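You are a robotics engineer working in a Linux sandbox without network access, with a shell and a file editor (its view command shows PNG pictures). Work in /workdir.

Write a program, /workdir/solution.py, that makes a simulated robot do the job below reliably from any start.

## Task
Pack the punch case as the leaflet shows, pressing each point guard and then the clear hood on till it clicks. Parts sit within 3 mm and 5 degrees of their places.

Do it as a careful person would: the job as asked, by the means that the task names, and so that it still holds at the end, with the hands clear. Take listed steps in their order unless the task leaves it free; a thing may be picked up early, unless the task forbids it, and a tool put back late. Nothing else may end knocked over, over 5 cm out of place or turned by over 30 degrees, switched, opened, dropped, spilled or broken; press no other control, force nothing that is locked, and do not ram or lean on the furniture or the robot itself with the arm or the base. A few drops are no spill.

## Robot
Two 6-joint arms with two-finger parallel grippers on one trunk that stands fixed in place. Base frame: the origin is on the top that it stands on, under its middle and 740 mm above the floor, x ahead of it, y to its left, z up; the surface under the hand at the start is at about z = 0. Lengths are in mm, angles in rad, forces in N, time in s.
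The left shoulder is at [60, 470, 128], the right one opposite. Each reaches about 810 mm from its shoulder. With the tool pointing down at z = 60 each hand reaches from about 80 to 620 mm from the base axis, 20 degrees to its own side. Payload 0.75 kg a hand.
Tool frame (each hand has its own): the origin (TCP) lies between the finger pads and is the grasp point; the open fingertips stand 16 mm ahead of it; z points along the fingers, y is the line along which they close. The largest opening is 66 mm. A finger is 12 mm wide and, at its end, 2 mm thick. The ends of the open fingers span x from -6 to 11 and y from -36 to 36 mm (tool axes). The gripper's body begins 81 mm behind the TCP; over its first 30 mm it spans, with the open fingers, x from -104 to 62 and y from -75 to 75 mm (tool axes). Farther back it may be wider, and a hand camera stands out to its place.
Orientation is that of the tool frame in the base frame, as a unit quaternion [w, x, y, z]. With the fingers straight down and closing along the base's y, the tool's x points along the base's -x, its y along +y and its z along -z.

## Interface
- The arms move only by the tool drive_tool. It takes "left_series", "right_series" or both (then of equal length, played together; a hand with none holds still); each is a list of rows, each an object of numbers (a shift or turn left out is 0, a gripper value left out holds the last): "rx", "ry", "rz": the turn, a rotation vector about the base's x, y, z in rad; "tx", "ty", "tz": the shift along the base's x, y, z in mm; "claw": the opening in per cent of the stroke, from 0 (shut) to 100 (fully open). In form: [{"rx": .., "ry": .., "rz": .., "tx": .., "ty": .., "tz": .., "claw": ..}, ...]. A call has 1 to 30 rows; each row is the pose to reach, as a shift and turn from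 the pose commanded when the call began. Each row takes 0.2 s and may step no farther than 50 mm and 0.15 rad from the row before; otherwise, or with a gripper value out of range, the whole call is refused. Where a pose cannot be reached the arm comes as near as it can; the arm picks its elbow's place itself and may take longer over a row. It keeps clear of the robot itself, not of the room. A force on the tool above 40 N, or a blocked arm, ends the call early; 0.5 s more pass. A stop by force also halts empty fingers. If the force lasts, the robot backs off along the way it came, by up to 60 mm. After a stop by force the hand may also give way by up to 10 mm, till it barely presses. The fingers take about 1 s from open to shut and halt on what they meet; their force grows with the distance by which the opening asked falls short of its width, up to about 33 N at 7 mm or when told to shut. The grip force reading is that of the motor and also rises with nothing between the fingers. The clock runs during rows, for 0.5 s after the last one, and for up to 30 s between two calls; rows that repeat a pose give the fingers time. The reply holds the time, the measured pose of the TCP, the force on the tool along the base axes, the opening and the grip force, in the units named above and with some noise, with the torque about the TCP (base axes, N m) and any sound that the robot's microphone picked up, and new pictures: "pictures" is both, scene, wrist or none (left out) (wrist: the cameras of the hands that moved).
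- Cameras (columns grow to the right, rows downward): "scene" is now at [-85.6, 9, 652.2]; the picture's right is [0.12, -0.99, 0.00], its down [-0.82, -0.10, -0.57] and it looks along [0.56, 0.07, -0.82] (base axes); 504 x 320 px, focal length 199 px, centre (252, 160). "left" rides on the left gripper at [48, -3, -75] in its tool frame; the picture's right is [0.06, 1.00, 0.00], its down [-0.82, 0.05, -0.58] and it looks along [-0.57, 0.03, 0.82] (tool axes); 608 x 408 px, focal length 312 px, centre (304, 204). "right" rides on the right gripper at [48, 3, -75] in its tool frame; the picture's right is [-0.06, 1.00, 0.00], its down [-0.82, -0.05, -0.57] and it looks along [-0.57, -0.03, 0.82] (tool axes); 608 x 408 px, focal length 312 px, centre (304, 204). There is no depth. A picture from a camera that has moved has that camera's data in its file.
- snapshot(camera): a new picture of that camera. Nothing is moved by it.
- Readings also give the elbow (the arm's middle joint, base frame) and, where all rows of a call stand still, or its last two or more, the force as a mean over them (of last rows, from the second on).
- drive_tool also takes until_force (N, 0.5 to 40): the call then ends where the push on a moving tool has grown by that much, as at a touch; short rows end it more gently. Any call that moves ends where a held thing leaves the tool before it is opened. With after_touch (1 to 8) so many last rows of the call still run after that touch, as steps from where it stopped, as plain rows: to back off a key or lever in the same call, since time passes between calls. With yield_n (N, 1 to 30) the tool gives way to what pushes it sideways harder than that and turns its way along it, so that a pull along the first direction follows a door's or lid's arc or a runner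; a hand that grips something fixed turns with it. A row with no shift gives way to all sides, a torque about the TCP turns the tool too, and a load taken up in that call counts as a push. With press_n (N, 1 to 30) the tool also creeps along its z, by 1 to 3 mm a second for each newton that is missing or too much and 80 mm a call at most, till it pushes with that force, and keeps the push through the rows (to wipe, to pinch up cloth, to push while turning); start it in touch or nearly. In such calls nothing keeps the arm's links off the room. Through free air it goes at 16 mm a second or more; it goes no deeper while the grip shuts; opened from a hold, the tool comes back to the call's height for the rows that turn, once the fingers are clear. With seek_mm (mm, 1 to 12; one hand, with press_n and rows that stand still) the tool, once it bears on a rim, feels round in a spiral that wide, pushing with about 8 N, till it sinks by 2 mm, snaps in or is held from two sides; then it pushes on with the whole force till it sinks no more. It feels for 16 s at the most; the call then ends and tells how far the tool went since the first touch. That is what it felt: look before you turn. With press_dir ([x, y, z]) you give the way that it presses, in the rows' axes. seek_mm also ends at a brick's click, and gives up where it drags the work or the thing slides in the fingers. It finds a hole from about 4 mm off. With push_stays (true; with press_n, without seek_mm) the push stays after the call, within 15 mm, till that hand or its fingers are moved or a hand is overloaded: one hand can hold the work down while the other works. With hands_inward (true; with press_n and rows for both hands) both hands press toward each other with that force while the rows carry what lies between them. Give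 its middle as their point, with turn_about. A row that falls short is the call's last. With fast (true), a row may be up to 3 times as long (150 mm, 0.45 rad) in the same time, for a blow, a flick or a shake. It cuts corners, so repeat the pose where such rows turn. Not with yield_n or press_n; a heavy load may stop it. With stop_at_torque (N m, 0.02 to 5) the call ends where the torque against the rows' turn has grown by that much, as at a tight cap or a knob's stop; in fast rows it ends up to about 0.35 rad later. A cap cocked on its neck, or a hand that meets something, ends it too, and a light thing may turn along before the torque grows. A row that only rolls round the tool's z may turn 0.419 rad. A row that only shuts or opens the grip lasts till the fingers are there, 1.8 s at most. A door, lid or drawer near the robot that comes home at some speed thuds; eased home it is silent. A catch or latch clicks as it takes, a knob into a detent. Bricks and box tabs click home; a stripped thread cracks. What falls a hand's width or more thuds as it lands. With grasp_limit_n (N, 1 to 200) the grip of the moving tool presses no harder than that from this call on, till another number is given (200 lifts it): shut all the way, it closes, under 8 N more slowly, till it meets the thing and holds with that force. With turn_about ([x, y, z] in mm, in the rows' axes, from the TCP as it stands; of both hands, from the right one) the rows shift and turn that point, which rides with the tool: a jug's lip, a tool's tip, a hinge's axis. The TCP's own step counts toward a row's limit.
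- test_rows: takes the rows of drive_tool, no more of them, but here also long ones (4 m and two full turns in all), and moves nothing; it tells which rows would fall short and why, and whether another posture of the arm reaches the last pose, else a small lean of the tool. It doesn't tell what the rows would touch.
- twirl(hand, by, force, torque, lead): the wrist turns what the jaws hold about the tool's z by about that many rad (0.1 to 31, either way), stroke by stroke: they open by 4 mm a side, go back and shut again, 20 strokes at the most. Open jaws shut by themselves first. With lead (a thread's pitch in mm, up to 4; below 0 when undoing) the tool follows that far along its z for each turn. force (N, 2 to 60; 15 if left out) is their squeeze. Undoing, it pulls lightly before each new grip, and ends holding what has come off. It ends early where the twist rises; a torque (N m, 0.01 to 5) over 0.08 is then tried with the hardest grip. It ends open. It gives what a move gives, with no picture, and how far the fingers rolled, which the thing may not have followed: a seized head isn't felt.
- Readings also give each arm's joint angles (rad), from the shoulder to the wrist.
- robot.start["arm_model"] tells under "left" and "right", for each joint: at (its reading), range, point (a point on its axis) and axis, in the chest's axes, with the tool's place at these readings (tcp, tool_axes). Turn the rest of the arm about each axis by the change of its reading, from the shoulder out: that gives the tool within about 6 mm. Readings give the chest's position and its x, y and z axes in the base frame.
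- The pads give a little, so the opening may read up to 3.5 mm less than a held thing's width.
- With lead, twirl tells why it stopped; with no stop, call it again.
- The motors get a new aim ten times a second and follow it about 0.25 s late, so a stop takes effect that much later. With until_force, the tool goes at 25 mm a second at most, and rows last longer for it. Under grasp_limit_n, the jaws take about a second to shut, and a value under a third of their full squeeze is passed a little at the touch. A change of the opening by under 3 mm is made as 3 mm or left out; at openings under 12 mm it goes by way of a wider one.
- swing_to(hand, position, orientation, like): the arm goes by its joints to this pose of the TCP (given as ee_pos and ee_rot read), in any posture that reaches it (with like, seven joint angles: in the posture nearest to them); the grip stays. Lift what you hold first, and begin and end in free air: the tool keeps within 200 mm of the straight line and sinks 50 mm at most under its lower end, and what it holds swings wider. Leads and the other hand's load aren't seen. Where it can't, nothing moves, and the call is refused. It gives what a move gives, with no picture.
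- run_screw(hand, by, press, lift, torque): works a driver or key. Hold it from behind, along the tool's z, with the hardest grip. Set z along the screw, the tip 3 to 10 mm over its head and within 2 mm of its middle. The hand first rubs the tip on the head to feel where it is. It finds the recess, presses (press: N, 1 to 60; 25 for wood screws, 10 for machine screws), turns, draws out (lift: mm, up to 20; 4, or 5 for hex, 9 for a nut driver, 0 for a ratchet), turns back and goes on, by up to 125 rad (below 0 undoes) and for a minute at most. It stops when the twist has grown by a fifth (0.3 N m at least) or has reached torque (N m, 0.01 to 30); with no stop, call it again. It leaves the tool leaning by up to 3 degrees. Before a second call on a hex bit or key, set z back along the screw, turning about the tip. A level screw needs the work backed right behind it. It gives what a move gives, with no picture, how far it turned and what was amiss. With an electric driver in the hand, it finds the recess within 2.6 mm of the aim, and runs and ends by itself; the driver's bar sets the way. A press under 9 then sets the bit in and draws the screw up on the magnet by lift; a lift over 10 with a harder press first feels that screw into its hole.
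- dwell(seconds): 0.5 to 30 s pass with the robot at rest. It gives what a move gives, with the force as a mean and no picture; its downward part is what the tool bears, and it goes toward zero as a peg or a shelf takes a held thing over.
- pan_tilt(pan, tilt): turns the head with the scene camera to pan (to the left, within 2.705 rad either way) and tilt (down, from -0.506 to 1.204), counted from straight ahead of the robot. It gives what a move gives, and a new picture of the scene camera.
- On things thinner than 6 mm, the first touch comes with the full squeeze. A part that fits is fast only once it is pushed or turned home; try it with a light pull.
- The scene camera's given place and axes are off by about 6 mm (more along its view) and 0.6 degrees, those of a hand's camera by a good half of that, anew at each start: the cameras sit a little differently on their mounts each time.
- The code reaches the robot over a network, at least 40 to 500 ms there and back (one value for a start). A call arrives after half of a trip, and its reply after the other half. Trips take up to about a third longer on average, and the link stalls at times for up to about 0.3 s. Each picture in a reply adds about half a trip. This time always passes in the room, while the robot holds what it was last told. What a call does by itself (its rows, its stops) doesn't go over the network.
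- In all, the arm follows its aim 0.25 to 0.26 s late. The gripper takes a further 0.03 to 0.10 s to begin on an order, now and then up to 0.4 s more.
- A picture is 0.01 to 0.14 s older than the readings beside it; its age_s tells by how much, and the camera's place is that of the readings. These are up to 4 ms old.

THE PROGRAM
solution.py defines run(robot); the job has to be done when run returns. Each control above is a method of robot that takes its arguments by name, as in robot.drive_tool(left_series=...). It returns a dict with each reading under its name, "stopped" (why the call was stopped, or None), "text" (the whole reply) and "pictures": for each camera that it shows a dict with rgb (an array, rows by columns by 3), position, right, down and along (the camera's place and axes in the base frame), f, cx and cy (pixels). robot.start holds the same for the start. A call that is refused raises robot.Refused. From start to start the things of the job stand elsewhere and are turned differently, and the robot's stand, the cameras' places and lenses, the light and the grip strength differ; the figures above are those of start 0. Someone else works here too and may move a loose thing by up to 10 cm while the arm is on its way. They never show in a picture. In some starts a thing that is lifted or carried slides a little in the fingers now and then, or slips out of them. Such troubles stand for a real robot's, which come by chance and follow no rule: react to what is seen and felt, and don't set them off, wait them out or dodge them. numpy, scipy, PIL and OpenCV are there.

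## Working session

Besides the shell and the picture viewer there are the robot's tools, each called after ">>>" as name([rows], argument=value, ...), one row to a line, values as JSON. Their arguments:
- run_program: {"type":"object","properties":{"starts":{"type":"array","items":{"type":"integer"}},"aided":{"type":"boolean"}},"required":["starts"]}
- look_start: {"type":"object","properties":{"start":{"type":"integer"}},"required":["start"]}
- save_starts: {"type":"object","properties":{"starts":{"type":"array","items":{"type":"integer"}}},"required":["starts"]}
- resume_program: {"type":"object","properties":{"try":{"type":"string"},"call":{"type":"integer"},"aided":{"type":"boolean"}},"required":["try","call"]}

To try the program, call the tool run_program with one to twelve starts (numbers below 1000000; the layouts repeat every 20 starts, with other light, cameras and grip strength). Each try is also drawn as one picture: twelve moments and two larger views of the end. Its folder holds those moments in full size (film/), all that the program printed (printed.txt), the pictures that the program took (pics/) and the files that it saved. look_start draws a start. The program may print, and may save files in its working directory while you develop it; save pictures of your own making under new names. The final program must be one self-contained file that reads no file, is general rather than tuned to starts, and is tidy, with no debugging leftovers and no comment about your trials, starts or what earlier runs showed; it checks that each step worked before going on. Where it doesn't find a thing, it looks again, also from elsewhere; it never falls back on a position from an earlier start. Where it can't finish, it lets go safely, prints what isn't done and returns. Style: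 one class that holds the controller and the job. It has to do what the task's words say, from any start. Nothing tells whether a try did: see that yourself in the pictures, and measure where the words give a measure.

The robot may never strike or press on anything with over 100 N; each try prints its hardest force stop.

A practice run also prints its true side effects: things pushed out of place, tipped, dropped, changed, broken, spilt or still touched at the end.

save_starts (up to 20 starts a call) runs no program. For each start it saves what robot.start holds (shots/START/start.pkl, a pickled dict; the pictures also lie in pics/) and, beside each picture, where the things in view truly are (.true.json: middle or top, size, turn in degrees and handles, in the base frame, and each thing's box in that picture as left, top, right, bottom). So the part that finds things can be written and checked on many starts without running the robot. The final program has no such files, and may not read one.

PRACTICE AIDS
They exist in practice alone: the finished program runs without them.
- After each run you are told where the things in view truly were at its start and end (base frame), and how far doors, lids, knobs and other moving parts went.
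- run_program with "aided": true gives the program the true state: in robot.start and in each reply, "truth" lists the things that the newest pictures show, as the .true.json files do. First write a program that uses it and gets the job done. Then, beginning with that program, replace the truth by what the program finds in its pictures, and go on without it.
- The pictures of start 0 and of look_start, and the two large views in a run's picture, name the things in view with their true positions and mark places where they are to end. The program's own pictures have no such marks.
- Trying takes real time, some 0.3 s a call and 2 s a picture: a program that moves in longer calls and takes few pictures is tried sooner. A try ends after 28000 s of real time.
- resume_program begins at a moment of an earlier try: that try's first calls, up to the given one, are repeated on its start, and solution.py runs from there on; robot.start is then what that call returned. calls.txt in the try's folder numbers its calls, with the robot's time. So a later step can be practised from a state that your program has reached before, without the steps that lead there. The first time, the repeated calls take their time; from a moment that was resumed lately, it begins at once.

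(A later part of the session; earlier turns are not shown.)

```bash
cd /workdir; cat src/e_colour.py src/f_things.py
```

```text
# ---------------------------------------------------------------- colours

RED, YELLOW, GREEN, WHITE, MILKY = range(5)
BOARD_COLOUR = np.array([0.33, 0.44, 0.56])
# Sums of red, green and blue that are greater inside a thing of each colour than round it.
TINTS = np.array([[1, -1, 0], [0.5, 0.5, -1], [-0.9, 1.8, -0.9], [0, 0, 0], [0, 0, 1]], np.float32)


def board_colour(view):
    """The board's colour in a picture; None if too little of it shows."""
    points = np.stack(grid(np.r_[-100:-45:9, 50:145:12], np.arange(-280, 285, 12.0), [BOARD_TOP]), -1)
    rgb = sample(view.rgb, project(view, points))[visible(view, points)]
    rgb = rgb[rgb[:, 2] > 1.08 * rgb[:, 0]]
    return np.median(rgb, 0) if len(rgb) > 25 else None


def balanced(view, pixels):
    return sample(view.rgb, pixels) * view.arm.gain


def shares(rgb):
    """How surely each of these balanced colours is red, yellow or gold, green, white, and milky."""
    r, g, b = np.moveaxis(rgb, -1, 0)
    most = np.maximum(np.maximum(r, g), b)
    u, v = (r - g) / (most + 0.05), (g - b) / (most + 0.05)
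    red = np.minimum((u - 0.12) / 0.25, (0.35 - v) / 0.15)
    yellow = np.minimum((v - 0.2) / 0.15, (u + 0.25) / 0.1)
    green = np.minimum((-u - 0.24) / 0.15, (v - 0.08) / 0.15)
    white = np.minimum(np.minimum((0.15 - np.abs(v + 0.04)) / 0.06, (0.16 - np.abs(u + 0.05)) / 0.05), (most - 0.2) / 0.1)
    milky = np.minimum(np.minimum((r / (b + 0.01) - 0.6) / 0.04, (-v - 0.02) / 0.04), (b - 0.45) / 0.12)
    return np.clip(np.stack([red, yellow, green, white, milky], -1), 0, 1)


# ---------------------------------------------------------------- the things

# A thing has a kind, a centre and axes. Its z points the way that is up in the packed case.
# A round kind is made of cylinders: radius, half length, middle along z, rounding, colour.
POINT_HALF, POINT_AT, SHANK_HALF, SHANK_AT = 14.5, 20.5, 19.0, -16.0
SIZES = (("small", "red", 7.0), ("medium", "yellow", 8.5), ("large", "green", 10.0))
PUNCHES = [Bag(name=f"{size} punch", radius=r, half=35.0, grip_at=-7.0, colour=YELLOW,
               pieces=[(r - 3, POINT_HALF, POINT_AT, 0.5, YELLOW), (r, SHANK_HALF, SHANK_AT, 1.5, WHITE)])
           for size, _, r in SIZES]
GUARDS = [Bag(name=f"{colour} guard", radius=r, half=11.5, grip_at=1.0, colour=k, pieces=[(r, 11.5, 0.0, 1.2, k)])
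          for k, (_, colour, r) in enumerate(SIZES)]
CANISTER = Bag(name="canister", radius=11.1, half=24.0, grip_at=11.0, colour=WHITE, pieces=[(11.1, 24.0, 0.0, 0.8, WHITE)])
HOOD = Bag(name="hood", colour=MILKY, half=40.5, grip_at=20.0, size=np.array([25.5, 106.5, 40.5]))
LEAFLET = Bag(name="leaflet", colour=WHITE, size=np.array([0.0, 210.0, 153.0]))


def new_thing(kind, centre, axes):
    return Bag(kind=kind, centre=np.array(centre, float), axes=axes, support=0.0, facing=kind in PUNCHES, views=[])


def slot(kind, y, z, entry, steps, free=None, on=None):
    """A place in the case.

    The heights above it are where its part meets the tight fit, through which it is then
    lowered, and where it is clear of everything. A guard's slot is on that of its punch.
    """
    return Bag(kind=kind, centre=np.array([0.0, y, z]), axes=np.eye(3), entry=entry, steps=steps,
               free=free or entry, on=on, snaps=kind is HOOD or on is not None)


SLOTS = ([slot(PUNCHES[k // 2], HOLES[k, 1], 55.0, 22.0, (10, 5)) for k in range(6)]
         + [slot(GUARDS[k // 2], HOLES[k, 1], 82.5, 19.0, (6, 1.5), on=k) for k in range(6)]
         + [slot(CANISTER, HOLES[6, 1], 44.0, 22.0, (7, 1)), slot(HOOD, 0.0, 60.5, 22.0, (10, 6, 3, 1), free=76.0)])
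LAST = len(SLOTS) - 1


def lies(thing):
    return abs(thing.axes[2, 2]) < 0.5


def rest_spread(thing):
    """How unsure the pose of a resting thing is: one that lies flat can only turn and slide."""
    flat = abs(thing.axes[2, 2]) > 0.998 or abs(thing.axes[2, 2]) < 0.05
    return spread_of([0.4, 0.4, 5], [2, 2, 0.6]) if flat else spread_of(5, 2)


def skin(thing):
    return thing.centre + skin_of(thing.kind) @ thing.axes.T


def top_of(thing):
    return skin(thing)[:, 2].max()


def solids_of(thing):
    if thing.kind is HOOD:
        return [box(thing.centre, HOOD.size, thing.axes)]
    if thing.kind is LEAFLET:
        return [box(thing.centre + 19 * thing.axes[:, 0], LEAFLET.size + [20, 2, 4], thing.axes)]
    return [box(thing.centre + at * thing.axes[:, 2], [radius, half + 1.5 * (thing.kind in PUNCHES)], thing.axes)
            for radius, half, at, _, _ in thing.kind.pieces]


def skin_of(kind):
    """A few points spread over a thing's surface, in its own axes."""
    if kind is HOOD:
        return np.stack(grid((-1, 1), (-1, -0.4, 0.4, 1), (-1, 1)), -1) * HOOD.size
    along, around = grid(np.array([-1, 0, 1]) * kind.half, np.arange(8) * np.pi / 4)
    return np.where(along > 0, kind.pieces[0][0], kind.radius)[:, None] * heading(around) + along[:, None] * UP


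def held_balls(kind, centre, axes):
    """Balls that cover a thing at this pose in the tool's frame."""
    if kind is HOOD:
        middles, radius = np.stack(grid((-16, 16), np.linspace(-97, 97, 9), (-31, 0, 31)), -1), 11.0
    else:
        middles, radius = np.linspace(-1, 1, 5)[:, None] * (kind.half - 0.8 * kind.radius) * UP, kind.radius + 1
    return np.c_[centre + middles @ axes.T, np.full(len(middles), radius)]


def ground(points, fixtures=FIXTURES):
    """The height of what lies under these points."""
    height = np.zeros(points.shape[:-1])
    for solid in fixtures:
        over = (np.abs(points - solid.centre)[..., :2] < solid.half[:2]).all(-1)
        height = np.maximum(height, over * (solid.centre[2] + solid.half[2]))
    return height


# A cylinder's outline: which end each point is on (0 for a side), and where along that stretch.
OUTLINE_END = np.repeat([0, 0, -1, 1], 8)
OUTLINE_SIDE = np.repeat([-1, 1, 0, 0], 8)
OUTLINE_SHARE = np.tile(np.linspace(-0.86, 0.86, 8), 4)


def cylinder_outline(eye, centre, axis, radius, half, rim):
    """Points round the outlines of cylinders as the eye sees them, their normals, and which count."""
    along = ((eye - centre) * axis).sum(-1, keepdims=True)
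    aside = eye - centre - along * axis
    graze = np.arccos(np.minimum(radius / (norm(aside)[..., None] + 1e-9), 1))
    face_shows = OUTLINE_END * along > half
    around = np.where(face_shows, np.pi - (np.pi - graze) * OUTLINE_SHARE, graze * OUTLINE_SHARE)
    around = np.where(OUTLINE_END == 0, graze * OUTLINE_SIDE, around)[..., None]
    centre, axis, aside = centre[..., None, :], axis[..., None, :], unit(aside)[..., None, :]
    radial = np.cos(around) * aside + np.sin(around) * cross(axis, aside)
    offsets = np.where(OUTLINE_END == 0, OUTLINE_SHARE, OUTLINE_END)[:, None] * (half - rim) * axis + (radius - rim) * radial
    normals = unit(cross(np.where(OUTLINE_END[:, None] == 0, axis, cross(axis, radial)), centre + offsets - eye))
    normals *= np.sign((normals * offsets).sum(-1, keepdims=True))
    return centre + offsets + rim * normals, normals, face_shows | (graze > 0.6)


def box_edges(size, step):
    """Points along the edges of a box, with the outward directions of the two faces that meet there."""
    rows = []
    for i, j, k in ((0, 1, 2), (1, 2, 0), (2, 0, 1)):
        count = int(2 * size[k] / step)
        for a, b, t in zip(*grid((-1, 1), (-1, 1), (np.arange(count) * 2 + 1) / max(count, 1) - 1)):
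            one, two = a * np.eye(3)[i], b * np.eye(3)[j]
            rows.append([(one + two + t * np.eye(3)[k]) * size, one, two])
    return np.moveaxis(np.array(rows), 1, 0)


HOOD.edges = box_edges(HOOD.size, 9)
LEAFLET.edges = box_edges(LEAFLET.size, 12)
LEAFLET.edges = LEAFLET.edges[:, (LEAFLET.edges[0, :, 2] < 0) & (LEAFLET.edges[1:, :, 0].sum(0) < 0)]


def outline(kind, centre, axes, eye):
    """Points on the outline of things of one kind, their normals, which count, and the colour inside."""
    if kind in (HOOD, LEAFLET):
        points, one, two = (edges @ back(axes) for edges in kind.edges)
        points = points + centre[..., None, :]
        normals = unit(cross(cross(one, two), points - eye))
        if kind is LEAFLET:
            upper, outward = np.ones(points.shape[:-1], bool), one + two + axes[..., None, :, 0]
        else:
            upper = np.maximum(one[..., 2], two[..., 2]) > 0.72
            outward = one * (one[..., 2:] < 0.72) + two * (two[..., 2:] < 0.72)
        normals *= np.sign((normals * outward).sum(-1, keepdims=True))
        shows = [((eye - points) * face).sum(-1) > 0 for face in (one, two)]
        colours = np.where(upper.reshape(-1, upper.shape[-1])[0] & (kind is HOOD), MILKY, WHITE)
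        return points, normals, upper | (shows[0] != shows[1]), colours
    found = []
    for radius, half, at, rim, colour in kind.pieces:
        points, normals, counts = cylinder_outline(eye, centre + at * axes[..., 2], axes[..., 2], radius, half, rim)
        found.append((points, normals, counts & (OUTLINE_END * at >= 0), np.full(len(OUTLINE_END), colour)))
    return [np.concatenate(some, axis) for some, axis in zip(zip(*found), (-2, -2, -1, 0))]


def steps_in(inner, outer, colours):
    """How much the picture falls off from inner to outer colours, on the outline of these colours."""
    fall = inner - outer
    return np.where(colours == WHITE, norm(fall) / 1.7, (fall * TINTS[colours]).sum(-1))


def evidence(kind, centres, axes, views):
    """For each of many poses of a thing, how many points of its outline stand out, and how many could."""
    total, count = 0.0, 0
    for view in views:
        points, normals, counts, colours = outline(kind, centres, axes, view.at)
        width = max(1.6, 1.5 * depth(view, np.mean(centres, 0)) / view.f)
        pixels = [project(view, points + way * width * normals) for way in (-1, 1)]
        inner, outer = (balanced(view, some) for some in pixels)
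        score = np.clip(steps_in(inner, outer, colours) / np.where(colours < WHITE, 0.22, 0.1), -1, 1)
        score *= np.where(colours == kind.colour, shares(inner)[..., kind.colour], 0.4)
        counts = counts & in_sight(view, pixels[0]) & in_sight(view, pixels[1])
        counts &= sample(view.rings, (pixels[0] + pixels[1]) / 2) < 128
        total, count = total + (score * counts).sum(-1), count + counts.sum(-1)
    return total, count


def likeness(kind, centres, axes, views):
    total, count = evidence(kind, centres, axes, views)
    return total / (count + 8)


def cover(kind, centres, axes, views):
    """For each of many poses of a part, how much more of its colour than of others its first piece covers."""
    radius, half, at, rim, colour = kind.pieces[0]
    middles, total = centres + at * axes[..., 2], 0.0
    for view in views:
        middle = project(view, middles)[:, None]
        spokes = project(view, cylinder_outline(view.at, middles, axes[..., 2], radius, half, rim)[0]) - middle
        spokes = np.take_along_axis(spokes, np.arctan2(spokes[..., 1], spokes[..., 0]).argsort(1)[..., None], 1)
        chords = np.roll(spokes, 1, 1) - np.roll(spokes, -1, 1)
        areas = (chords[..., 0] * spokes[..., 1] - chords[..., 1] * spokes[..., 0]) / 4
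        rgb = view.rgb * view.arm.gain
        light = np.clip(rgb.max(-1) / 0.3, 0.2, 1)
        votes = (2 * shares(rgb / np.maximum(light, 0.4)[..., None])[..., colour] - 1) * light * (view.clear > 250)
        votes = np.mean([sample(np.float32(votes), middle + np.sqrt(k / 8) * spokes) for k in (1, 3, 5, 7)], 0)
        total = total + (votes * areas).sum(1) * (depth(view, middles.mean(0)) / view.f) ** 2
    return total / (4 * radius * half)


def fit_pose(thing, views, spread, reaches, blockers):
    """Fits a thing's pose to its outlines, given the covariance of its turn and place.

    Its support becomes the share of the outline that is found where it belongs.
    """
    centre0, axes0, prior = thing.centre, thing.axes, np.linalg.inv(spread)
    thing.support, thing.sought, thing.spread = 0.0, 0, spread
    for reach in reaches:
        rows = [np.zeros((0, 12))]
        for view in views:
            points, normals, counts, colours = outline(thing.kind, thing.centre, thing.axes, view.at)
            counts = counts & visible(view, points, blockers)
            points, normals, colours = points[counts], normals[counts], colours[counts]
            pixel = depth(view, points)[:, None] / view.f
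            span = np.ceil(max(reach * view.f / norm(thing.centre - view.at), 2))
            offsets = np.arange(-span - 1, span + 1.01, 0.5)
            lines = project(view, points[:, None] + normals[:, None] * (offsets * pixel)[..., None])
            rgb = balanced(view, lines)
            response = steps_in(rgb[:, :-4], rgb[:, 4:], colours[:, None])
            shift, height = peaks(response * (1 - 0.4 * (offsets[2:-2] / span) ** 2), offsets[2:-2])
            found = np.clip(height / np.where(colours < WHITE, 0.06, 0.03) - 0.4, 0, 1)
            if thing.kind.colour < WHITE:
                beyond = balanced(view, project(view, points + normals * np.maximum(3.5, 3 * pixel)))
                found *= 1 - 0.7 * shares(beyond)[:, thing.kind.colour] * (colours < WHITE)
            edges = points + normals * shift[:, None] * pixel
            plain = in_sight(view, lines).all(1) & (sample(view.rings, project(view, edges)) < 128)
            rows.append(np.c_[edges, points, normals, pixel, found, colours][plain])
        rows = np.vstack(rows)
        if len(rows) < 8:
            return thing
        edges, normals, pixel, found = rows[:, :3], rows[:, 6:9], rows[:, 9], rows[:, 10]
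        local, noise = (rows[:, 3:6] - thing.centre) @ thing.axes, np.hypot(0.5 * pixel, 0.25)
        trust = found * np.where(rows[:, 11] == thing.kind.colour, 1, 0.3)
        for _ in range(4):
            levers = local @ thing.axes.T
            miss = ((edges - thing.centre - levers) * normals).sum(1)
            slope = np.c_[cross(levers, normals), normals]
            width = np.maximum(noise, 0.3 * reach)
            weight = 0.25 * trust / (width ** 2 + miss ** 2)
            thing.spread = np.linalg.inv(slope.T * weight @ slope + prior)
            away = np.r_[turn_of(thing.axes @ axes0.T), thing.centre - centre0]
            step = thing.spread @ (slope.T * weight @ miss - prior @ away)
            thing.axes, thing.centre = turn(step[:3]) @ thing.axes, thing.centre + step[3:]
        thing.support, thing.sought = (found * np.exp(-0.5 * (miss / (1.5 * noise)) ** 2)).sum() / (len(rows) + 4), len(rows)
    return thing


def spread_of(turns, shifts, axes=np.eye(3)):
    """A covariance from the doubts in turn (degrees) about, and shift along, each of these axes."""
    both = np.kron(np.eye(2), axes)
    return both @ np.diag(np.r_[np.ones(3) * turns * DEG, np.ones(3) * shifts] ** 2) @ both.T


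def hollowness(part, views, blockers):
    """How much darker than its rim the middle of a part's lower end is, and of its upper end.

    Also gives for each end how well the pictures show it; 1 is well enough.
    """
    ring = heading(np.arange(12) * np.pi / 6) @ part.axes.T
    dark, shown = np.zeros(2), np.zeros(2)
    for end, way in enumerate((-1, 1)):
        middle = part.centre + way * part.kind.half * part.axes[:, 2]
        for view in views:
            facing = way * unit(view.at - middle) @ part.axes[:, 2]
            points = middle + ring * np.array([0.25 * part.kind.radius, part.kind.radius - 1.8])[:, None, None]
            if facing > 0.25 and visible(view, points, blockers).mean(1).min() > 0.6:
                inner, rim = np.median(balanced(view, project(view, points)).max(-1), 1) + 0.03
                weight = (facing * part.kind.radius * view.f / norm(view.at - middle) / 7) ** 2
                dark[end], shown[end] = dark[end] + weight * np.log(rim / inner), shown[end] + weight
    return dark / np.maximum(shown, 1e-6), shown
```

```bash
cd /workdir; cat src/g_find.py src/h_grasp.py
```

```text
# ---------------------------------------------------------------- finding things

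def views_of(point, views, blockers, count):
    """The nearest few pictures that show this point."""
    views = [view for view in views if visible(view, point[None], blockers)[0]]
    return sorted(views, key=lambda view: norm(view.at - point))[:count]


def freshness(ways, point, views):
    """How far each of these directions from a point is from those of the pictures, up to a limit."""
    return np.min([np.full(len(ways), 0.8)] + [angle(ways, view.at - point) for view in views], 0)


def summits(height, least, size):
    """Indices of the local highs of a map, the highest first."""
    tops = np.argwhere((height >= cv2.dilate(height, np.ones((size, size)))) & (height > least))
    return tops[np.argsort(-height[tuple(tops.T)])]


def find_leaflet(views):
    """The leaflet, by its lower edge and its sides."""
    def poses(x, y, yaw):
        axes = rot_z(yaw * DEG) @ rot_y(30 * DEG)
        return np.c_[x, y, 0 * x + 2] + LEAFLET.size[2] * axes[..., 2], axes

    x, y, yaw = grid(np.arange(150, 290, 2.5), [0.0], np.arange(-12, 12.1, 1))
    best = likeness(LEAFLET, *poses(x, y, yaw), views).argmax()
    along, x, yaw = grid(np.arange(-130, 131, 2.5), x[best] + np.array([-2, 0, 2]), yaw[best] + np.array([-0.7, 0, 0.7]))
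    centres, axes = poses(x - along * np.sin(yaw * DEG), along, yaw)
    best = likeness(LEAFLET, centres, axes, views).argmax()
    leaflet = new_thing(LEAFLET, centres[best], axes[best])
    return fit_pose(leaflet, views, spread_of([0.2, 0.2, 2], [4, 4, 0.5]), (4, 3, 2), FIXTURES)


def hood_near(centre, yaw, lying, views, blockers):
    """The hood, standing or on its side, near this pose; or None. Which way it opens is left open."""
    near, half = views_of(centre + 12 * UP, views, blockers, 8), HOOD.size[0 if lying else 2]
    if not near:
        return None
    for way, reach in ((0, 30), (1, 30), (0, 6), (1, 6)):
        shift, turned, floor = grid(np.arange(-reach, reach + 0.1, 2), np.arange(-6, 6.1, 1) * DEG * (1 - way), (0, BOARD_TOP))
        centres = centre * [1, 1, 0] + shift[:, None] * rot_z(yaw)[:, way] + (floor + half)[:, None] * UP
        axes = rot_z(yaw + turned) @ rot_y(lying * np.pi / 2)
        corners = centres[:, None] + HOOD.edges[0, ::6] @ back(axes)
        free = np.min([gap_to(solid, corners).min(-1) for solid in off_floor(blockers)], 0) > -4
        scores = likeness(HOOD, centres, axes, near) * free
        centre, yaw = centres[scores.argmax()], yaw + turned[scores.argmax()]
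    hood = new_thing(HOOD, centre, axes[scores.argmax()])
    fit_pose(hood, views, spread_of([0.3, 0.3, 2], [3, 3, 0.5]), (3, 2, 1.5), blockers)
    return hood if scores.max() > 0.12 and hood.support > 0.38 else None


def find_hood(views, leaflet, blockers):
    """The hood, as a milky block with edges; or None."""
    step = 3.0
    x, y = np.arange(-360, 330, step), np.arange(-500, 501, step)
    around = np.stack(grid(*[np.arange(-42, 43) * step] * 2), -1).reshape(85, 85, 2)
    yaws, found = np.arange(-90, 90, 2) * DEG, []
    for lying in (False, True):
        half = HOOD.size[::-1] if lying else HOOD.size
        points = np.stack(grid(x, y, [2 * half[2] + 6]), -1).reshape(len(x), len(y), 3)
        votes = np.array([shares(balanced(view, project(view, points)))[..., MILKY] for view in views])
        seen = np.array([in_sight(view, project(view, points)) for view in views])
        milky = (((votes * seen).sum(0) / (seen.sum(0) + 0.7)) ** 2).astype(np.float32)
        milky[(points - leaflet.centre) @ leaflet.axes[:, 0] > -25] = 0.3
        matches = []
        for yaw in yaws:
            beyond = (np.abs(around @ rot_z(yaw)[:2, :2]) - half[:2]).max(-1)
            inside, border = beyond < 0, (beyond > 3) & (beyond < 18)
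            pattern = inside / inside.sum() - 0.7 * border / border.sum()
            matches.append(cv2.matchTemplate(milky, pattern.astype(np.float32), cv2.TM_CCORR))
        for i, j in summits(np.max(matches, 0), 0.1, 11)[:2]:
            centre, yaw = np.array([x[i + 42], y[j + 42], half[2]]), yaws[np.array(matches)[:, i, j].argmax()]
            found.append(hood_near(centre, yaw, lying, views, blockers))
    return max(filter(None, found), key=lambda hood: hood.support, default=None)


def rest_poses(kind, spot, tilt):
    """Poses in which a part may rest at this tilt, with its first piece near the spot."""
    yaws = np.arange(0, 1 if tilt == 0 else 180 if tilt == 90 and kind not in PUNCHES else 360, 15) * DEG
    dx, dy, yaw = grid(*[np.arange(-15, 15.1, 3) if kind is CANISTER else np.arange(-7.5, 7.6, 2.5)] * 2, yaws)
    axes = rot_z(yaw) @ rot_y(tilt * DEG)
    centres = np.c_[spot[0] + dx, spot[1] + dy, 0 * dx] - kind.pieces[0][2] * axes[..., 2] * [1, 1, 0]
    below = centres - (0 < tilt < 90) * kind.half * axes[..., 2]
    floor = ground(below, [BOARD] if kind in PUNCHES and tilt == 0 else FIXTURES)
    centres[:, 2] = floor + kind.half * np.cos(tilt * DEG) + kind.radius * np.sin(tilt * DEG)
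    return centres, axes


def can_rest(kind, centres, axes, solids):
    """False for poses in which a part would cut into a solid, or lean on nothing."""
    along, points = skin_of(kind)[:, 2], centres[:, None] + skin_of(kind) @ back(axes)
    in_rack = (gap_to(RACK, centres - kind.half * axes[..., 2]) < 0) & (axes[:, 2, 2] > 0.95) & (kind in PUNCHES)
    gaps = np.min([gap_to(solid, points) + 99 * (in_rack[:, None] & (solid is RACK)) for solid in solids], 0)
    rise = axes[:, 2, 2:]
    held_up = np.where(along * rise >= 0, gaps, 99).min(1) < 4
    return (gaps.min(1) > -4) & (held_up | (np.abs(rise[:, 0]) > 0.97) | (np.abs(rise[:, 0]) < 0.2))


def identify(spot, options, views, solids):
    """The part, of these kinds at these tilts, that best explains the pictures near a spot; or None."""
    views, tries = views_of(spot, views, solids, 6), []
    near = [solid for solid in solids if gap_to(solid, spot) < 90 or solid is TABLE]
    for kind, tilt in options if views else ():
        centres, axes = rest_poses(kind, spot, tilt)
        able = can_rest(kind, centres, axes, near)
        if not able.any():
            continue
        centres, axes, flat = centres[able], axes[able], tilt in (0, 90)
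        scores = likeness(kind, centres, axes, views[:4])
        other_way = scores * (axes[:, :, 2] @ axes[scores.argmax(), :, 2] < 0.5)
        for some in (scores, other_way):
            if some.max() > max(0.15, 0.7 * scores.max()):
                part = new_thing(kind, centres[some.argmax()], axes[some.argmax()])
                fit_pose(part, views, spread_of([0.4, 0.4, 10], [4, 4, 0.7]) if flat else spread_of(12, 4), (4, 2.5, 1.5, 1), solids)
                if can_rest(kind, part.centre[None], part.axes[None], near)[0]:
                    part.support -= 0.06 * (not flat)
                    tries.append(part)
    return max((part for part in tries if part.support > 0.35), key=lambda part: part.support, default=None)


def rests(kinds, *tilts):
    return [(kind, tilt) for kind in kinds for tilt in tilts]


# What to look for in each colour at each height over the ground, and at which tilts it may rest.
LAYERS = [(RED, 9, rests(GUARDS[:1], 0, 50, 90)), (GREEN, 11, rests(GUARDS[2:], 0, 50, 90)),
          (YELLOW, 55, rests(PUNCHES, 0)), (YELLOW, 10, rests(GUARDS[1:2], 0, 50, 90) + rests(PUNCHES, 90)),
          (WHITE, 20, rests([CANISTER], 0, 60, 90))]


def paint_out(views, thing):
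    """Copies of the pictures in which a part's own pixels no longer count."""
    copies = [Bag(**{**vars(view), "clear": view.clear.copy()}) for view in views]
    for view in copies:
        if depth(view, thing.centre) > 60:
            points = outline(thing.kind, thing.centre, thing.axes, view.at)[0]
            cv2.fillConvexPoly(view.clear, cv2.convexHull(np.int32(np.rint(project(view, points)))), 0)
    return copies


def spots_of(colour, height, views, blockers):
    """The places at this height over the ground on whose colour the pictures agree."""
    x, y = np.arange(-300, 240, 3.0), np.arange(-460, 461, 3.0)
    points = np.stack(grid(x, y, [height]), -1)
    points[:, 2] += ground(points, [BOARD] if height > 50 else FIXTURES)
    votes = np.array([shares(balanced(view, project(view, points)))[:, colour] for view in views])
    some = (votes > 0.5).any(0)
    gaps = np.min([gap_to(solid, points[some]) for solid in blockers if solid is not RACK], 0)
    some[some] = gaps > (7 if colour == WHITE else 3)
    if colour == WHITE:
        some &= votes.sum(0) > 0.4 * sum(in_sight(view, project(view, points)) for view in views)
    seen = np.array([visible(view, points[some], blockers) for view in views])
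    agree = np.zeros(len(points), np.float32)
    agree[some] = (votes[:, some] * seen).sum(0) / (seen.sum(0) + 0.4)
    agree = agree.reshape(len(x), len(y))
    agree = cv2.GaussianBlur(agree, (0, 0), 2.0 if colour == WHITE else 0.9) - 0.5 * cv2.GaussianBlur(agree, (0, 0), 7)
    return [points[i * len(y) + j] for i, j in summits(agree, 0.27, 5)[:14]]


def find_parts(views, solids):
    """The parts that the pictures show among the solids that are known."""
    def taken(point, things):
        return any(gap_to(solid, point) < 3 for thing in things for solid in solids_of(thing))

    sure, doubtful = [], []
    for colour, height, options in LAYERS:
        blockers = solids + [solid for thing in sure for solid in solids_of(thing)]
        for spot in spots_of(colour, height, views, blockers):
            part = None if taken(spot, sure) else identify(spot, options, views, blockers)
            if part:
                (sure if part.support > 0.65 else doubtful).append(part)
    found = []
    for part in sorted(sure + doubtful, key=lambda part: -part.support * part.sought ** 0.2):
        support, blockers = part.support, solids + [solid for thing in found for solid in solids_of(thing)]
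        fit_pose(part, views_of(part.centre, views, solids, 6), spread_of(0.3, 0.3), (1,), blockers)
        part.support = min(support, part.support)
        least = 0.6 if gap_to(BLOCK, part.centre) < 13 else 0.5 if part.kind is CANISTER else 0.38
        if part.support > least and not taken(part.centre, found):
            found.append(part)
            views = paint_out(views, part)
    return found


# ---------------------------------------------------------------- ways to hold a thing

PAD_MIDDLE, GAPE = 4.0, 11.0
FINGERTIP = np.array([PAD_MIDDLE, 0.0, 16.0])


def holds_of(kind):
    """Families of poses of a thing in the tool's frame, each with the width between the pads."""
    def family(width, axes, deep, grip_at, worth, roll_step):
        return Bag(centre=np.c_[0 * deep + PAD_MIDDLE, 0 * deep, deep] - grip_at * axes[..., 2], axes=axes,
                   width=width, worth=worth - 0.5 * (deep - 7), rolls=np.arange(0, 360, roll_step) * DEG)

    if kind is HOOD:
        lean = np.array([0, 12, 24, 36, -12, -24, -36]) * DEG
        return [family(2 * HOOD.size[0], rot_y(np.pi - lean) @ rot_z(np.pi / 2), np.full(7, 7.0), HOOD.grip_at, 0, 180)]
    leans, depths = np.array([0, 12, 24, 33, 41, 49, 57, 66, 78, 90, 114, 123, 131, 139]) * DEG, np.array([7, 9.5, 11.5])
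    lean, deep = grid(np.r_[leans, -leans[1:]], depths)
    families = [family(2 * kind.radius, rot_y(np.pi - lean), deep, kind.grip_at, 0, 10)]
    if 2 * kind.half + GAPE < STROKE:
        way, deep = grid((-1, 1), depths)
        families.append(family(2 * kind.half, rot_x(way * np.pi / 2), deep, 0.0, -2, 10))
    return families


def tool_for(centre, axes, hold_centre, hold_axes):
    """The tool's pose that gives a thing this pose when it is held in this way."""
    tool = axes @ back(hold_axes)
    return centre - apply(tool, hold_centre), tool


def way_out(axes):
    """The steepest way up on which open fingers pass what lies between them."""
    return unit(UP - axes[..., 1] * axes[..., 2:, 1])


def stances(arm, pose, holds, solids, slack=0.0, chance=lambda shape: 0.0):
    """For each hold the worth of the best way to have the thing at this pose, and its axes in that way."""
    rolled = pose.axes @ rot_z(holds.rolls)
    tcp, axes = tool_for(pose.centre, rolled, holds.centre[:, None], holds.axes[:, None])
    q, balls = joints_for(arm, tcp, axes), np.vstack([finger_balls(holds.width + GAPE), GRIPPER])
    balls[:, 3] += np.maximum(-balls[:, 2], 0) / 35 - slack
    joints = joint_room(q) + 0.03 * slack
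    able = (joints > 0) & (np.abs(axes[..., 2, 1]) < 0.55 + 0.03 * slack)
    able[able] = clearance(true_arm(arm, q[able]), balls, FLOORS, 1.0) > 0.7
    room = np.full(able.shape, 10.0)
    for rise in (0, 22, 50):
        higher = joints_for(arm, tcp + rise * way_out(axes), axes)
        joints = np.minimum(joints, joint_room(higher) + 0.03 * slack)
        able &= joints > 0
        room[able] = np.minimum(room[able], clearance(true_arm(arm, higher[able]), balls, off_floor(solids), 10.0))
        able &= room > 1
    tilt = angle(axes[..., 2], -UP) / (45 * DEG)
    worth = 6 * np.log(np.maximum(room, 1)) + 12 * np.minimum(joints, 0.35) - 3 * tilt ** 2 - 8 * np.abs(axes[..., 2, 1])
    worth = np.where(able, worth - 0.3 * np.abs(q[..., 5]) + chance(able.shape), -np.inf)
    return Bag(arm=arm, holds=holds, worth=worth.max(1), axes=rolled[worth.argmax(1)])


def best_move(here, there):
    """The best way to take a thing, given the stances where it is and where it is to go; or None."""
    moves = []
    for a, b in zip(here, there):
        worth = a.worth + b.worth + a.holds.worth
        k = worth.argmax()
        if worth[k] > -np.inf:
            moves.append(Bag(worth=worth[k], arm=a.arm, axes=a.axes[k],
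                             hold=Bag(centre=a.holds.centre[k], axes=a.holds.axes[k], width=a.holds.width)))
    return max(moves, key=lambda move: move.worth, default=None)


def lowest_pose(place):
    """The pose at which a thing is let go at a place."""
    return Bag(centre=place.centre + getattr(place, "steps", [0])[-1] * UP, axes=place.axes)


# The hood on its side is too wide for one hand. Both press their open fingertips on its ends and roll it.
SPREAD, SQUEEZE = 32.0, 14.0
LEADING_TIP = np.array([-1.0, 0.0, 15.5])


def lengthwise(hood):
    """The yaw of a level frame whose y runs along the hood, to the left."""
    along = hood.axes[:, 1] * np.sign(hood.axes[1, 1])
    return np.arctan2(-along[0], along[1])


def hood_way(hood, spot, roll):
    """Rows of place, yaw and roll that lift the hood, take it square over a spot, roll it and set it down."""
    turned = hood.axes @ rot_y(roll)
    half = np.abs(turned[2]) @ HOOD.size
    high, yaw = max(spot[2], BOARD_TOP) + 68, lengthwise(hood)
    corners = np.array([[*hood.centre, yaw, 0], [*hood.centre[:2], high, yaw, 0], [*spot[:2], high, 0, 0],
                        [*spot[:2], high, 0, roll], [*(spot + (half + 7) * UP), 0, roll], [*(spot + half * UP), 0, roll]])
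    return [np.linspace(a, b, int(norm((b - a) / [6, 6, 5, 0.04, 0.055])) + 3) for a, b in zip(corners, corners[1:])]


def end_hold(hand, rows, lean, tip_over, out=0.0):
    """Poses of a tool whose fingertips are on, or so far off, the hood's end along these rows."""
    level = rot_z(rows[:, 3])
    axes = level @ rot_y(rows[:, 4] + tip_over) @ tool_axes(SIDE[hand] * np.pi / 2, lean)
    return rows[:, :3] - SIDE[hand] * (HOOD.size[1] + out) * level[..., 1] - axes @ LEADING_TIP, axes
```

```bash
cd /workdir; cat src/m_motion.py src/n_look.py
```

```text
# ---------------------------------------------------------------- the controller and the job

SAFE_HEIGHT, PATIENCE = 110.0, 6
PARKED = np.array([0.5, -0.83, 2.0, 0.0, 1.9, 0.0])


class Stuck(Exception):
    """The step in hand cannot go on as planned."""


class Lost(Stuck):
    """A thing is not where it was thought to be."""


class Packer:
    """Drives both arms, keeps track of what lies where, and packs the case."""

    def __init__(self, robot):
        self.robot, self.troubles = robot, (Stuck, robot.Refused, np.linalg.LinAlgError, ValueError)
        self.random = np.random.default_rng(0)
        self.reply, self.trouble = robot.start, None
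        self.world = Bag(origin=np.zeros(3), axes=np.eye(3))
        self.arms = [self.new_arm(hand) for hand in HANDS]
        self.leaflet, self.hood, self.loose, self.packed = None, None, [], {}
        self.views, self.clicks, self.done, self.setbacks = [], 0, set(), 0

    def new_arm(self, hand):
        start = self.robot.start
        q, lens = read_joints(hand, start), new_view(start["pictures"][hand])
        a = forward(hand, q)
        return Bag(hand=hand, world=self.world, q=q, aim=q, aim_known=False, sag=np.zeros(6), way=np.zeros(6),
                   friction=FRICTION.copy(), opening=start[hand + "_opening"], held=None, hold=None,
                   gain=np.ones(3, np.float32), board_colours=[],
                   lens=lens, lens_at=(lens.at - a.tcp) @ a.axes, lens_axes=a.axes.T @ lens.axes,
                   fit=np.zeros(18), spread=np.diag(CALIBRATION_SPREAD ** 2), sights=[])

    def other(self, arm):
        return self.arms[arm is self.arms[0]]

    # ------------------------------------------------------------ moving

    def note(self, reply):
        """Takes in the readings of a reply."""
        for arm in self.arms:
            arm.q, arm.opening = read_joints(arm.hand, reply), reply[arm.hand + "_opening"]
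        self.reply = reply
        self.clicks += any(sound in str(reply.get("heard")) for sound in ("snap", "click"))

    def drive(self, aims, opening=None, pictures=None):
        """Plays rows of joint aims, given as (arm, rows) pairs. False if the call was stopped."""
        done, count = 0, len(aims[0][1])
        while done < count:
            series, size = {}, 30
            for arm, rows in aims:
                now, then = forward(arm.hand, arm.aim), forward(arm.hand, rows[done:done + 30])
                series[arm.hand] = np.c_[then.tcp - now.tcp, turn_of(then.axes @ now.axes.T)]
                size = min(size, np.r_[norm(series[arm.hand][:, 3:]) > 2.0, True].argmax())
            options = {"pictures": pictures} if pictures and done + size == count else {}
            claw = {} if opening is None else {"claw": float(np.clip(100 * opening / STROKE, 0, 100))}
            for hand, rows in series.items():
                options[hand + "_series"] = [dict(zip(("tx", "ty", "tz", "rx", "ry", "rz"), row), **claw)
                                             for row in rows[:size].tolist()]
            self.note(self.robot.drive_tool(**options))
            done += size
            self.trouble = self.reply["stopped"] or ("out of reach" in self.reply["text"] and "the arm falls short")
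            for arm, rows in aims:
                arm.aim = arm.q if self.trouble else rows[done - 1]
                arm.aim_known &= not self.trouble
            if self.trouble:
                return False
        return True

    def leads(self, arm, path):
        """Aims that lead each joint along the path against its friction, then let it rest."""
        steps, way = np.diff(np.vstack([arm.q, path]), axis=0), np.zeros((len(path) + 1, 6))
        for i, step in enumerate(steps):
            way[i + 1] = np.where(np.abs(step) > 2e-5, np.sign(step), way[i])
        path = np.vstack([arm.q, path, [path[-1]] * 3])
        lead = np.vstack([way[1], way[1:], way[-1], way[-1], np.zeros(6)]) * arm.friction
        return path + droop(arm.hand, path) + arm.sag + lead, way[-1]

    def follow(self, arm, path, free=True, **options):
        """Takes the joints along a path. In free air the miss at its end teaches the next move."""
        path = np.atleast_2d(path)
        (aims, way), far = self.leads(arm, path), np.abs(path[-1] - arm.q).max() > 0.15
        if not self.drive([(arm, aims)], **options):
            raise Stuck(self.trouble)
        if free:
            miss = np.clip(path[-1] - arm.q, -0.02, 0.02)
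            arm.sag = np.clip(arm.sag + (0.8 if far else 0.6) * miss, -0.04, 0.04)
            turned = (way * arm.way < 0) & (not far)
            arm.friction = np.clip(arm.friction + 0.2 * miss * way * turned, 0.6 * FRICTION, 1.6 * FRICTION)
        arm.way = np.where(way != 0, way, arm.way)

    def grip(self, arm, opening, **options):
        """Moves the fingers alone."""
        if not self.drive([(arm, np.array([arm.aim] * 3))], opening, **options):
            raise Stuck(self.trouble)

    def straight(self, arm, tcp, axes, step=6.0, start=None):
        """Joint rows that take the tool on a straight line."""
        now = true_arm(arm, arm.q if start is None else start)
        twist = turn_of(axes @ now.axes.T)
        count = int(max(norm(tcp - now.tcp) / step, norm(twist) / (0.01 * step))) + 1
        share = np.arange(1, count + 1)[:, None] / count
        return joints_for(arm, now.tcp + (tcp - now.tcp) * share, turn(twist * share) @ now.axes)

    def slide(self, arm, tcp, axes, step=6.0, **options):
        path = self.straight(arm, tcp, axes, step)
        if joint_room(path).min() < -0.08 or np.abs(np.diff(np.vstack([arm.q, path]), axis=0)).max() > 0.3:
            raise Stuck("out of reach")
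        self.follow(arm, path, **options)

    def slope(self, arm, q, point):
        """How a point that rides with the tool shifts, and how the tool turns, with each joint."""
        shift, twist = np.split(jacobian(arm.hand, q + arm.fit[:6]).T, 2, axis=1)
        shift, twist = shift @ self.world.axes, twist @ self.world.axes
        return np.c_[shift + cross(twist, true_arm(arm, q).axes @ point), twist].T

    def push(self, arm, q, point, force):
        """How far the aims must lead the joints for a point on the tool to push with this force."""
        return force @ self.slope(arm, q, point)[:3] / STIFFNESS

    def settle(self, arm, tcp, axes, point=np.zeros(3), level=0.5, height=1.0, tilt=1.2 * DEG, tries=8):
        """Nudges a point that rides with the tool to where it would be in this pose of the tool."""
        weight, sag = 1 / np.array([level, level, height, tilt, tilt, tilt]), arm.sag
        for attempt in range(tries + 1):
            now = true_arm(arm, arm.q)
            miss = np.r_[tcp + (axes - now.axes) @ point - now.tcp, turn_of(axes @ now.axes.T)] * weight
            worst = max(norm(miss[:2]), abs(miss[2]), norm(miss[3:]))
            if worst < 1 + 0.08 * attempt or attempt == tries:
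                return worst
            slope = self.slope(arm, arm.q, point)
            if norm(slope[:3] @ (arm.sag - sag)) > 9 or norm(miss / weight * [1, 1, 1, 80, 80, 80]) > 30:
                arm.sag = sag
                raise Stuck("the hand is held off its place")
            goal = arm.q + best_nudge(slope * weight[:, None], miss, SCATTER)
            count = int(np.abs(goal - arm.q).max() / 0.02) + 1
            self.follow(arm, np.linspace(arm.q, goal, count + 1)[1:])

    # ------------------------------------------------------------ keeping clear

    def scenery(self, *without):
        """All solids but the arms, what they hold, and these things."""
        without += tuple(arm.held for arm in self.arms)
        things = [self.leaflet, self.hood, *self.loose, *self.packed.values()]
        solids = FIXTURES + robot_stand(self.world) + ([] if self.leaflet else [BACK_OF_TABLE])
        return solids + [solid for thing in things if thing and not any(thing is other for other in without)
                         for solid in solids_of(thing)]

    def solids(self, arm, *without):
        """All that this arm has to keep clear of."""
        other = self.other(arm)
        solids = self.scenery(*without) + out_of_bounds(self.world) + arm_solids(true_arm(other, other.q), other.opening)
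        return solids + (solids_of(self.in_hand(other)) if other.held else [])

    def in_hand(self, arm):
        """The held thing, at the pose that the arm now gives it."""
        now = true_arm(arm, arm.q)
        arm.held.centre, arm.held.axes = now.tcp + now.axes @ arm.hold.centre, now.axes @ arm.hold.axes
        return arm.held

    def balls(self, arm, opening=None):
        """The balls that cover the hand and what it holds."""
        balls = [finger_balls(arm.opening if opening is None else opening), GRIPPER]
        return np.vstack(balls + ([held_balls(arm.held.kind, arm.hold.centre, arm.hold.axes)] if arm.held else []))

    def room(self, arm, q, balls=None, solids=None):
        """The arm's clearance at each of these joint angles; far below zero where it can't go."""
        q = np.atleast_2d(q)
        least, able = np.full(len(q), -99.0), joint_room(q) > -0.08
        if able.any():
            least[able] = clearance(true_arm(arm, q[able]), self.balls(arm) if balls is None else balls,
                                    self.solids(arm) if solids is None else solids)
        return least

    def route(self, arm, goal, margin, opening=None):
        """Corners of a path in joint space that keeps the margin, except close to its ends."""
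        balls, solids = self.balls(arm, max(arm.opening, opening or 0)), self.solids(arm)
        ends = np.array([arm.q, goal])
        tips, end_room = true_arm(arm, ends).tcp, self.room(arm, ends, balls, solids)

        def raised(q, height):
            return q - np.eye(6)[1] * height / max(norm((forward(arm.hand, q).tcp - shoulder(arm.hand))[:2]), 250)

        def tucked(q):
            return np.r_[q[0], -0.5, 1.6, 0.5 * q[3], 1.5, q[5]]

        def shortfall(corners):
            path = np.vstack([np.linspace(a, b, int(np.abs(b - a).max() / 0.05) + 3)
                              for a, b in zip([arm.q] + corners, corners)])
            away = norm(true_arm(arm, path).tcp[:, None] - tips)
            need = np.minimum(margin, (np.minimum(end_room, margin) - 1.5 + 0.25 * away).min(1))
            return (need - self.room(arm, path, balls, solids)).max()

        centres, radii = arm_balls(true_arm(arm, ends), balls)
        below = (SAFE_HEIGHT - (centres[..., 2] - radii).min(1)) * (norm(tips[1] - tips[0]) > 70)
        vias = [[raised(q, height) for q, height in zip(ends, below) if height > 10], []]
        vias += [[raised(q, height) for q in some] for height in (45, 100, 170) for some in (ends[:1], ends[1:], ends)]
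        for height in (0, 60):
            vias += [[raised(arm.q, height), *some, raised(goal, height)]
                     for some in ([tucked((arm.q + goal) / 2)], [tucked(arm.q), tucked(goal)])]
        vias += [[raised(arm.q, 50), tucked((arm.q + goal) / 2) + self.random.normal(0, 0.4, 6), raised(goal, 50)]
                 for _ in range(25)]
        best = (0.5 * margin, None)
        for via in vias:
            best = min(best, (shortfall(via + [goal]), via + [goal]), key=lambda pair: pair[0])
            if best[0] <= 0:
                break
        return best[1]

    def travel(self, arm, goal, margin=16.0, opening=None, pictures=None, corners=None):
        """Goes to the joint angles round everything, sending an idle other arm home if it is in the way."""
        corners = corners or self.route(arm, goal, margin, opening)
        if corners is None and goal is not PARKED and self.park(self.other(arm)):
            corners = self.route(arm, goal, margin, opening)
        if corners is None:
            raise Stuck("no way there")
        path = np.vstack([paced(arm.hand, a, b) for a, b in zip([arm.q] + corners, corners)])
        self.follow(arm, path, opening=opening, pictures=pictures if arm.aim_known else None)
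        if not arm.aim_known:
            self.renew_aim(arm)
            self.follow(arm, goal, pictures=pictures)

    def renew_aim(self, arm):
        """Gives the arm an absolute aim, from which the rows of later calls count."""
        a = forward(arm.hand, arm.aim)
        x, y, z, w = Rotation.from_matrix(a.axes).as_quat().tolist()
        try:
            self.note(self.robot.swing_to(hand=arm.hand, position=a.tcp.tolist(), orientation=[w, x, y, z],
                                          like=np.insert(arm.aim, 2, 0).tolist()))
            arm.aim_known, arm.sag = not self.reply["stopped"], np.zeros(6)
        except self.robot.Refused:
            pass

    def park(self, arm):
        """Sends the arm home unless it holds something. True if it moved."""
        moves = not arm.held and np.abs(arm.q - PARKED).max() > 0.1
        if moves:
            self.travel(arm, PARKED)
        return moves
    # ------------------------------------------------------------ looking

    def find_world(self):
        """Parks both arms and finds the board with the scene camera."""
        for arm in self.arms:
            self.follow(arm, paced(arm.hand, arm.q, PARKED), opening=STROKE)
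            self.renew_aim(arm)
        for pan, tilt in ((0, 1.05), (0.25, 0.9), (-0.25, 0.9), (0, 1.2)):
            world = locate_world(new_view(self.robot.pan_tilt(pan=pan, tilt=tilt)["pictures"]["scene"]))
            if world:
                self.world.origin, self.world.axes = world.origin, world.axes
                return
        raise Stuck("the board is not to be seen")

    def view_from(self, arm):
        """The hand's picture in the last reply, located in the world."""
        view, other = new_view(self.reply["pictures"][arm.hand]), self.other(arm)
        view.arm, view.q, view.opening = arm, arm.q, arm.opening
        view.clear = finger_mask(arm, arm.opening)
        view.blockers = robot_stand(self.world) + arm_solids(true_arm(other, other.q), other.opening)
        sight = sight_of(arm, view)
        view.rings, view.located = ring_mask(view), sight is not None
        if sight:
            arm.sights.append(sight)
            recalibrate(arm)
            colour = board_colour(view)
            if colour is not None:
                arm.board_colours.append(colour)
                arm.gain = np.float32(BOARD_COLOUR / np.median(arm.board_colours, 0))
        return view

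    def picture(self, arm):
        self.grip(arm, None, pictures="wrist")
        return self.view_from(arm)

    def lookouts(self, arm, targets, distances, margin):
        """Postures, with their camera poses, from which the hand's camera has one of the targets in view."""
        pick, count = self.random.uniform, 12000
        axes = tool_axes(pick(-np.pi, np.pi, count), pick(-1.1, 0.9, count))
        sights = axes @ rot_y(-pick(0.35, 0.85, count))
        at = targets[self.random.integers(len(targets), size=count)] - pick(*distances, count)[:, None] * sights[..., 2]
        q = joints_for(arm, at - axes @ arm.lens_at, axes)
        able = np.flatnonzero(joint_room(q) > 0.05)
        able = able[self.room(arm, q[able], self.balls(arm, STROKE)) > margin][:300]
        clear = finger_mask(arm, STROKE)
        return q[able], [Bag(**{**vars(arm.lens), "at": a, "axes": b, "clear": clear})
                         for a, b in zip(at[able], axes[able] @ arm.lens_axes)]

    def look_from(self, arm, q, corners=None):
        self.travel(arm, q, 22, STROKE, "wrist", corners)
        return self.view_from(arm)

    def vantages(self, arm, thing, points, distances, merit, margin):
        """Postures from which the camera shows these points of a thing, with the worth of each."""
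        q, lenses = self.lookouts(arm, points.mean(0)[None], distances, margin)
        if not lenses:
            return []
        eyes = np.array([lens.at for lens in lenses])
        hidden = np.any([hides(solid, eyes[:, None], points) for solid in self.solids(arm, thing)], 0)
        shown = (np.array([in_sight(lens, project(lens, points)) for lens in lenses]) & ~hidden).mean(1)
        anchors = np.array([min(in_sight(lens, project(lens, FIXED_EDGES[0][::4])).sum() / 30, 1) for lens in lenses])
        worth = shown ** 2 * merit(unit(eyes - thing.centre)) * 200 / norm(eyes - thing.centre)
        worth *= (1 + 0.3 * anchors) / (1 + 0.06 * np.abs(q - arm.q).max(1))
        return [(worth[k], arm, q[k]) for k in np.argsort(-worth)[:4]]

    def look_at(self, arms, thing, distances, merit, margin=22, points=None):
        """A picture of the thing, from the direction of most merit that one of these arms can get to; or None."""
        points = skin(thing) if points is None else points
        options = [option for arm in arms for option in self.vantages(arm, thing, points, distances, merit, margin)]
        for worth, arm, q in sorted(options, key=lambda option: -option[0]):
            corners = worth > 0.01 and self.route(arm, q, 22, STROKE)
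            if corners:
                return self.look_from(arm, q, corners)
        return None

    def look_round(self, thing, views):
        """Adds a picture of the thing from a new side."""
        views += filter(None, [self.look_at(self.arms, thing, (230, 340) if thing.kind is HOOD else (160, 260),
                                            lambda ways: norm(ways[:, :2]) * (0.1 + freshness(ways, thing.centre, views)))])

    def survey(self, arm, count):
        """Takes pictures of the arm's side of the table, each from where it adds the most."""
        cells = np.stack(grid(np.arange(-280, 200, 30.0), np.arange(-440, 441, 30.0), [15.0]), -1)
        worth = np.where(gap_to(BOARD, cells) < 100, 1.0, 0.4) * (cells[:, 1] * SIDE[arm.hand] < 60)
        pick = self.random.uniform
        targets = np.c_[pick(-170, 170, 1500), -SIDE[arm.hand] * pick(-20, 360, 1500), np.full(1500, 15)]
        q, lenses = self.lookouts(arm, targets, (250, 330), 38)
        axes, screens = np.array([lens.axes for lens in lenses]), solids_of(self.hood) if self.hood else []

        def shown(view):
            return visible(view, cells, screens) * np.clip((330 / norm(cells - view.at)) ** 3, 0, 1)

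        shows = np.array([shown(lens) for lens in lenses])
        anchored = np.array([visible(lens, HOLES).sum() >= 5 and visible(lens, FIXED_EDGES[0]).sum() > 300 for lens in lenses])
        for _ in range(count):
            score = shows @ (worth * 0.45 ** sum((shown(view) for view in self.views), np.zeros(len(cells))))
            for view in self.views:
                score *= np.clip(norm(turn_of(axes @ view.axes.T)) / 0.9, 0.1 if view.arm is arm else 1, 1)
            score *= np.where(anchored | (len(arm.sights) >= 5), 1, 0.01) / (1 + 0.08 * np.abs(q - arm.q).max(1))
            self.views.append(self.look_from(arm, q[score.argmax()]))
        if len(arm.sights) < 4:
            raise Stuck(f"the {arm.hand} hand's camera does not find the board")
        views = [view for view in self.views if view.arm is arm]
        for view in views:
            view.clear = finger_mask(arm, view.opening)
        if len(arm.sights) <= len(views):
            arm.sights = list(filter(None, (sight_of(arm, view) for view in views)))
            recalibrate(arm)
```

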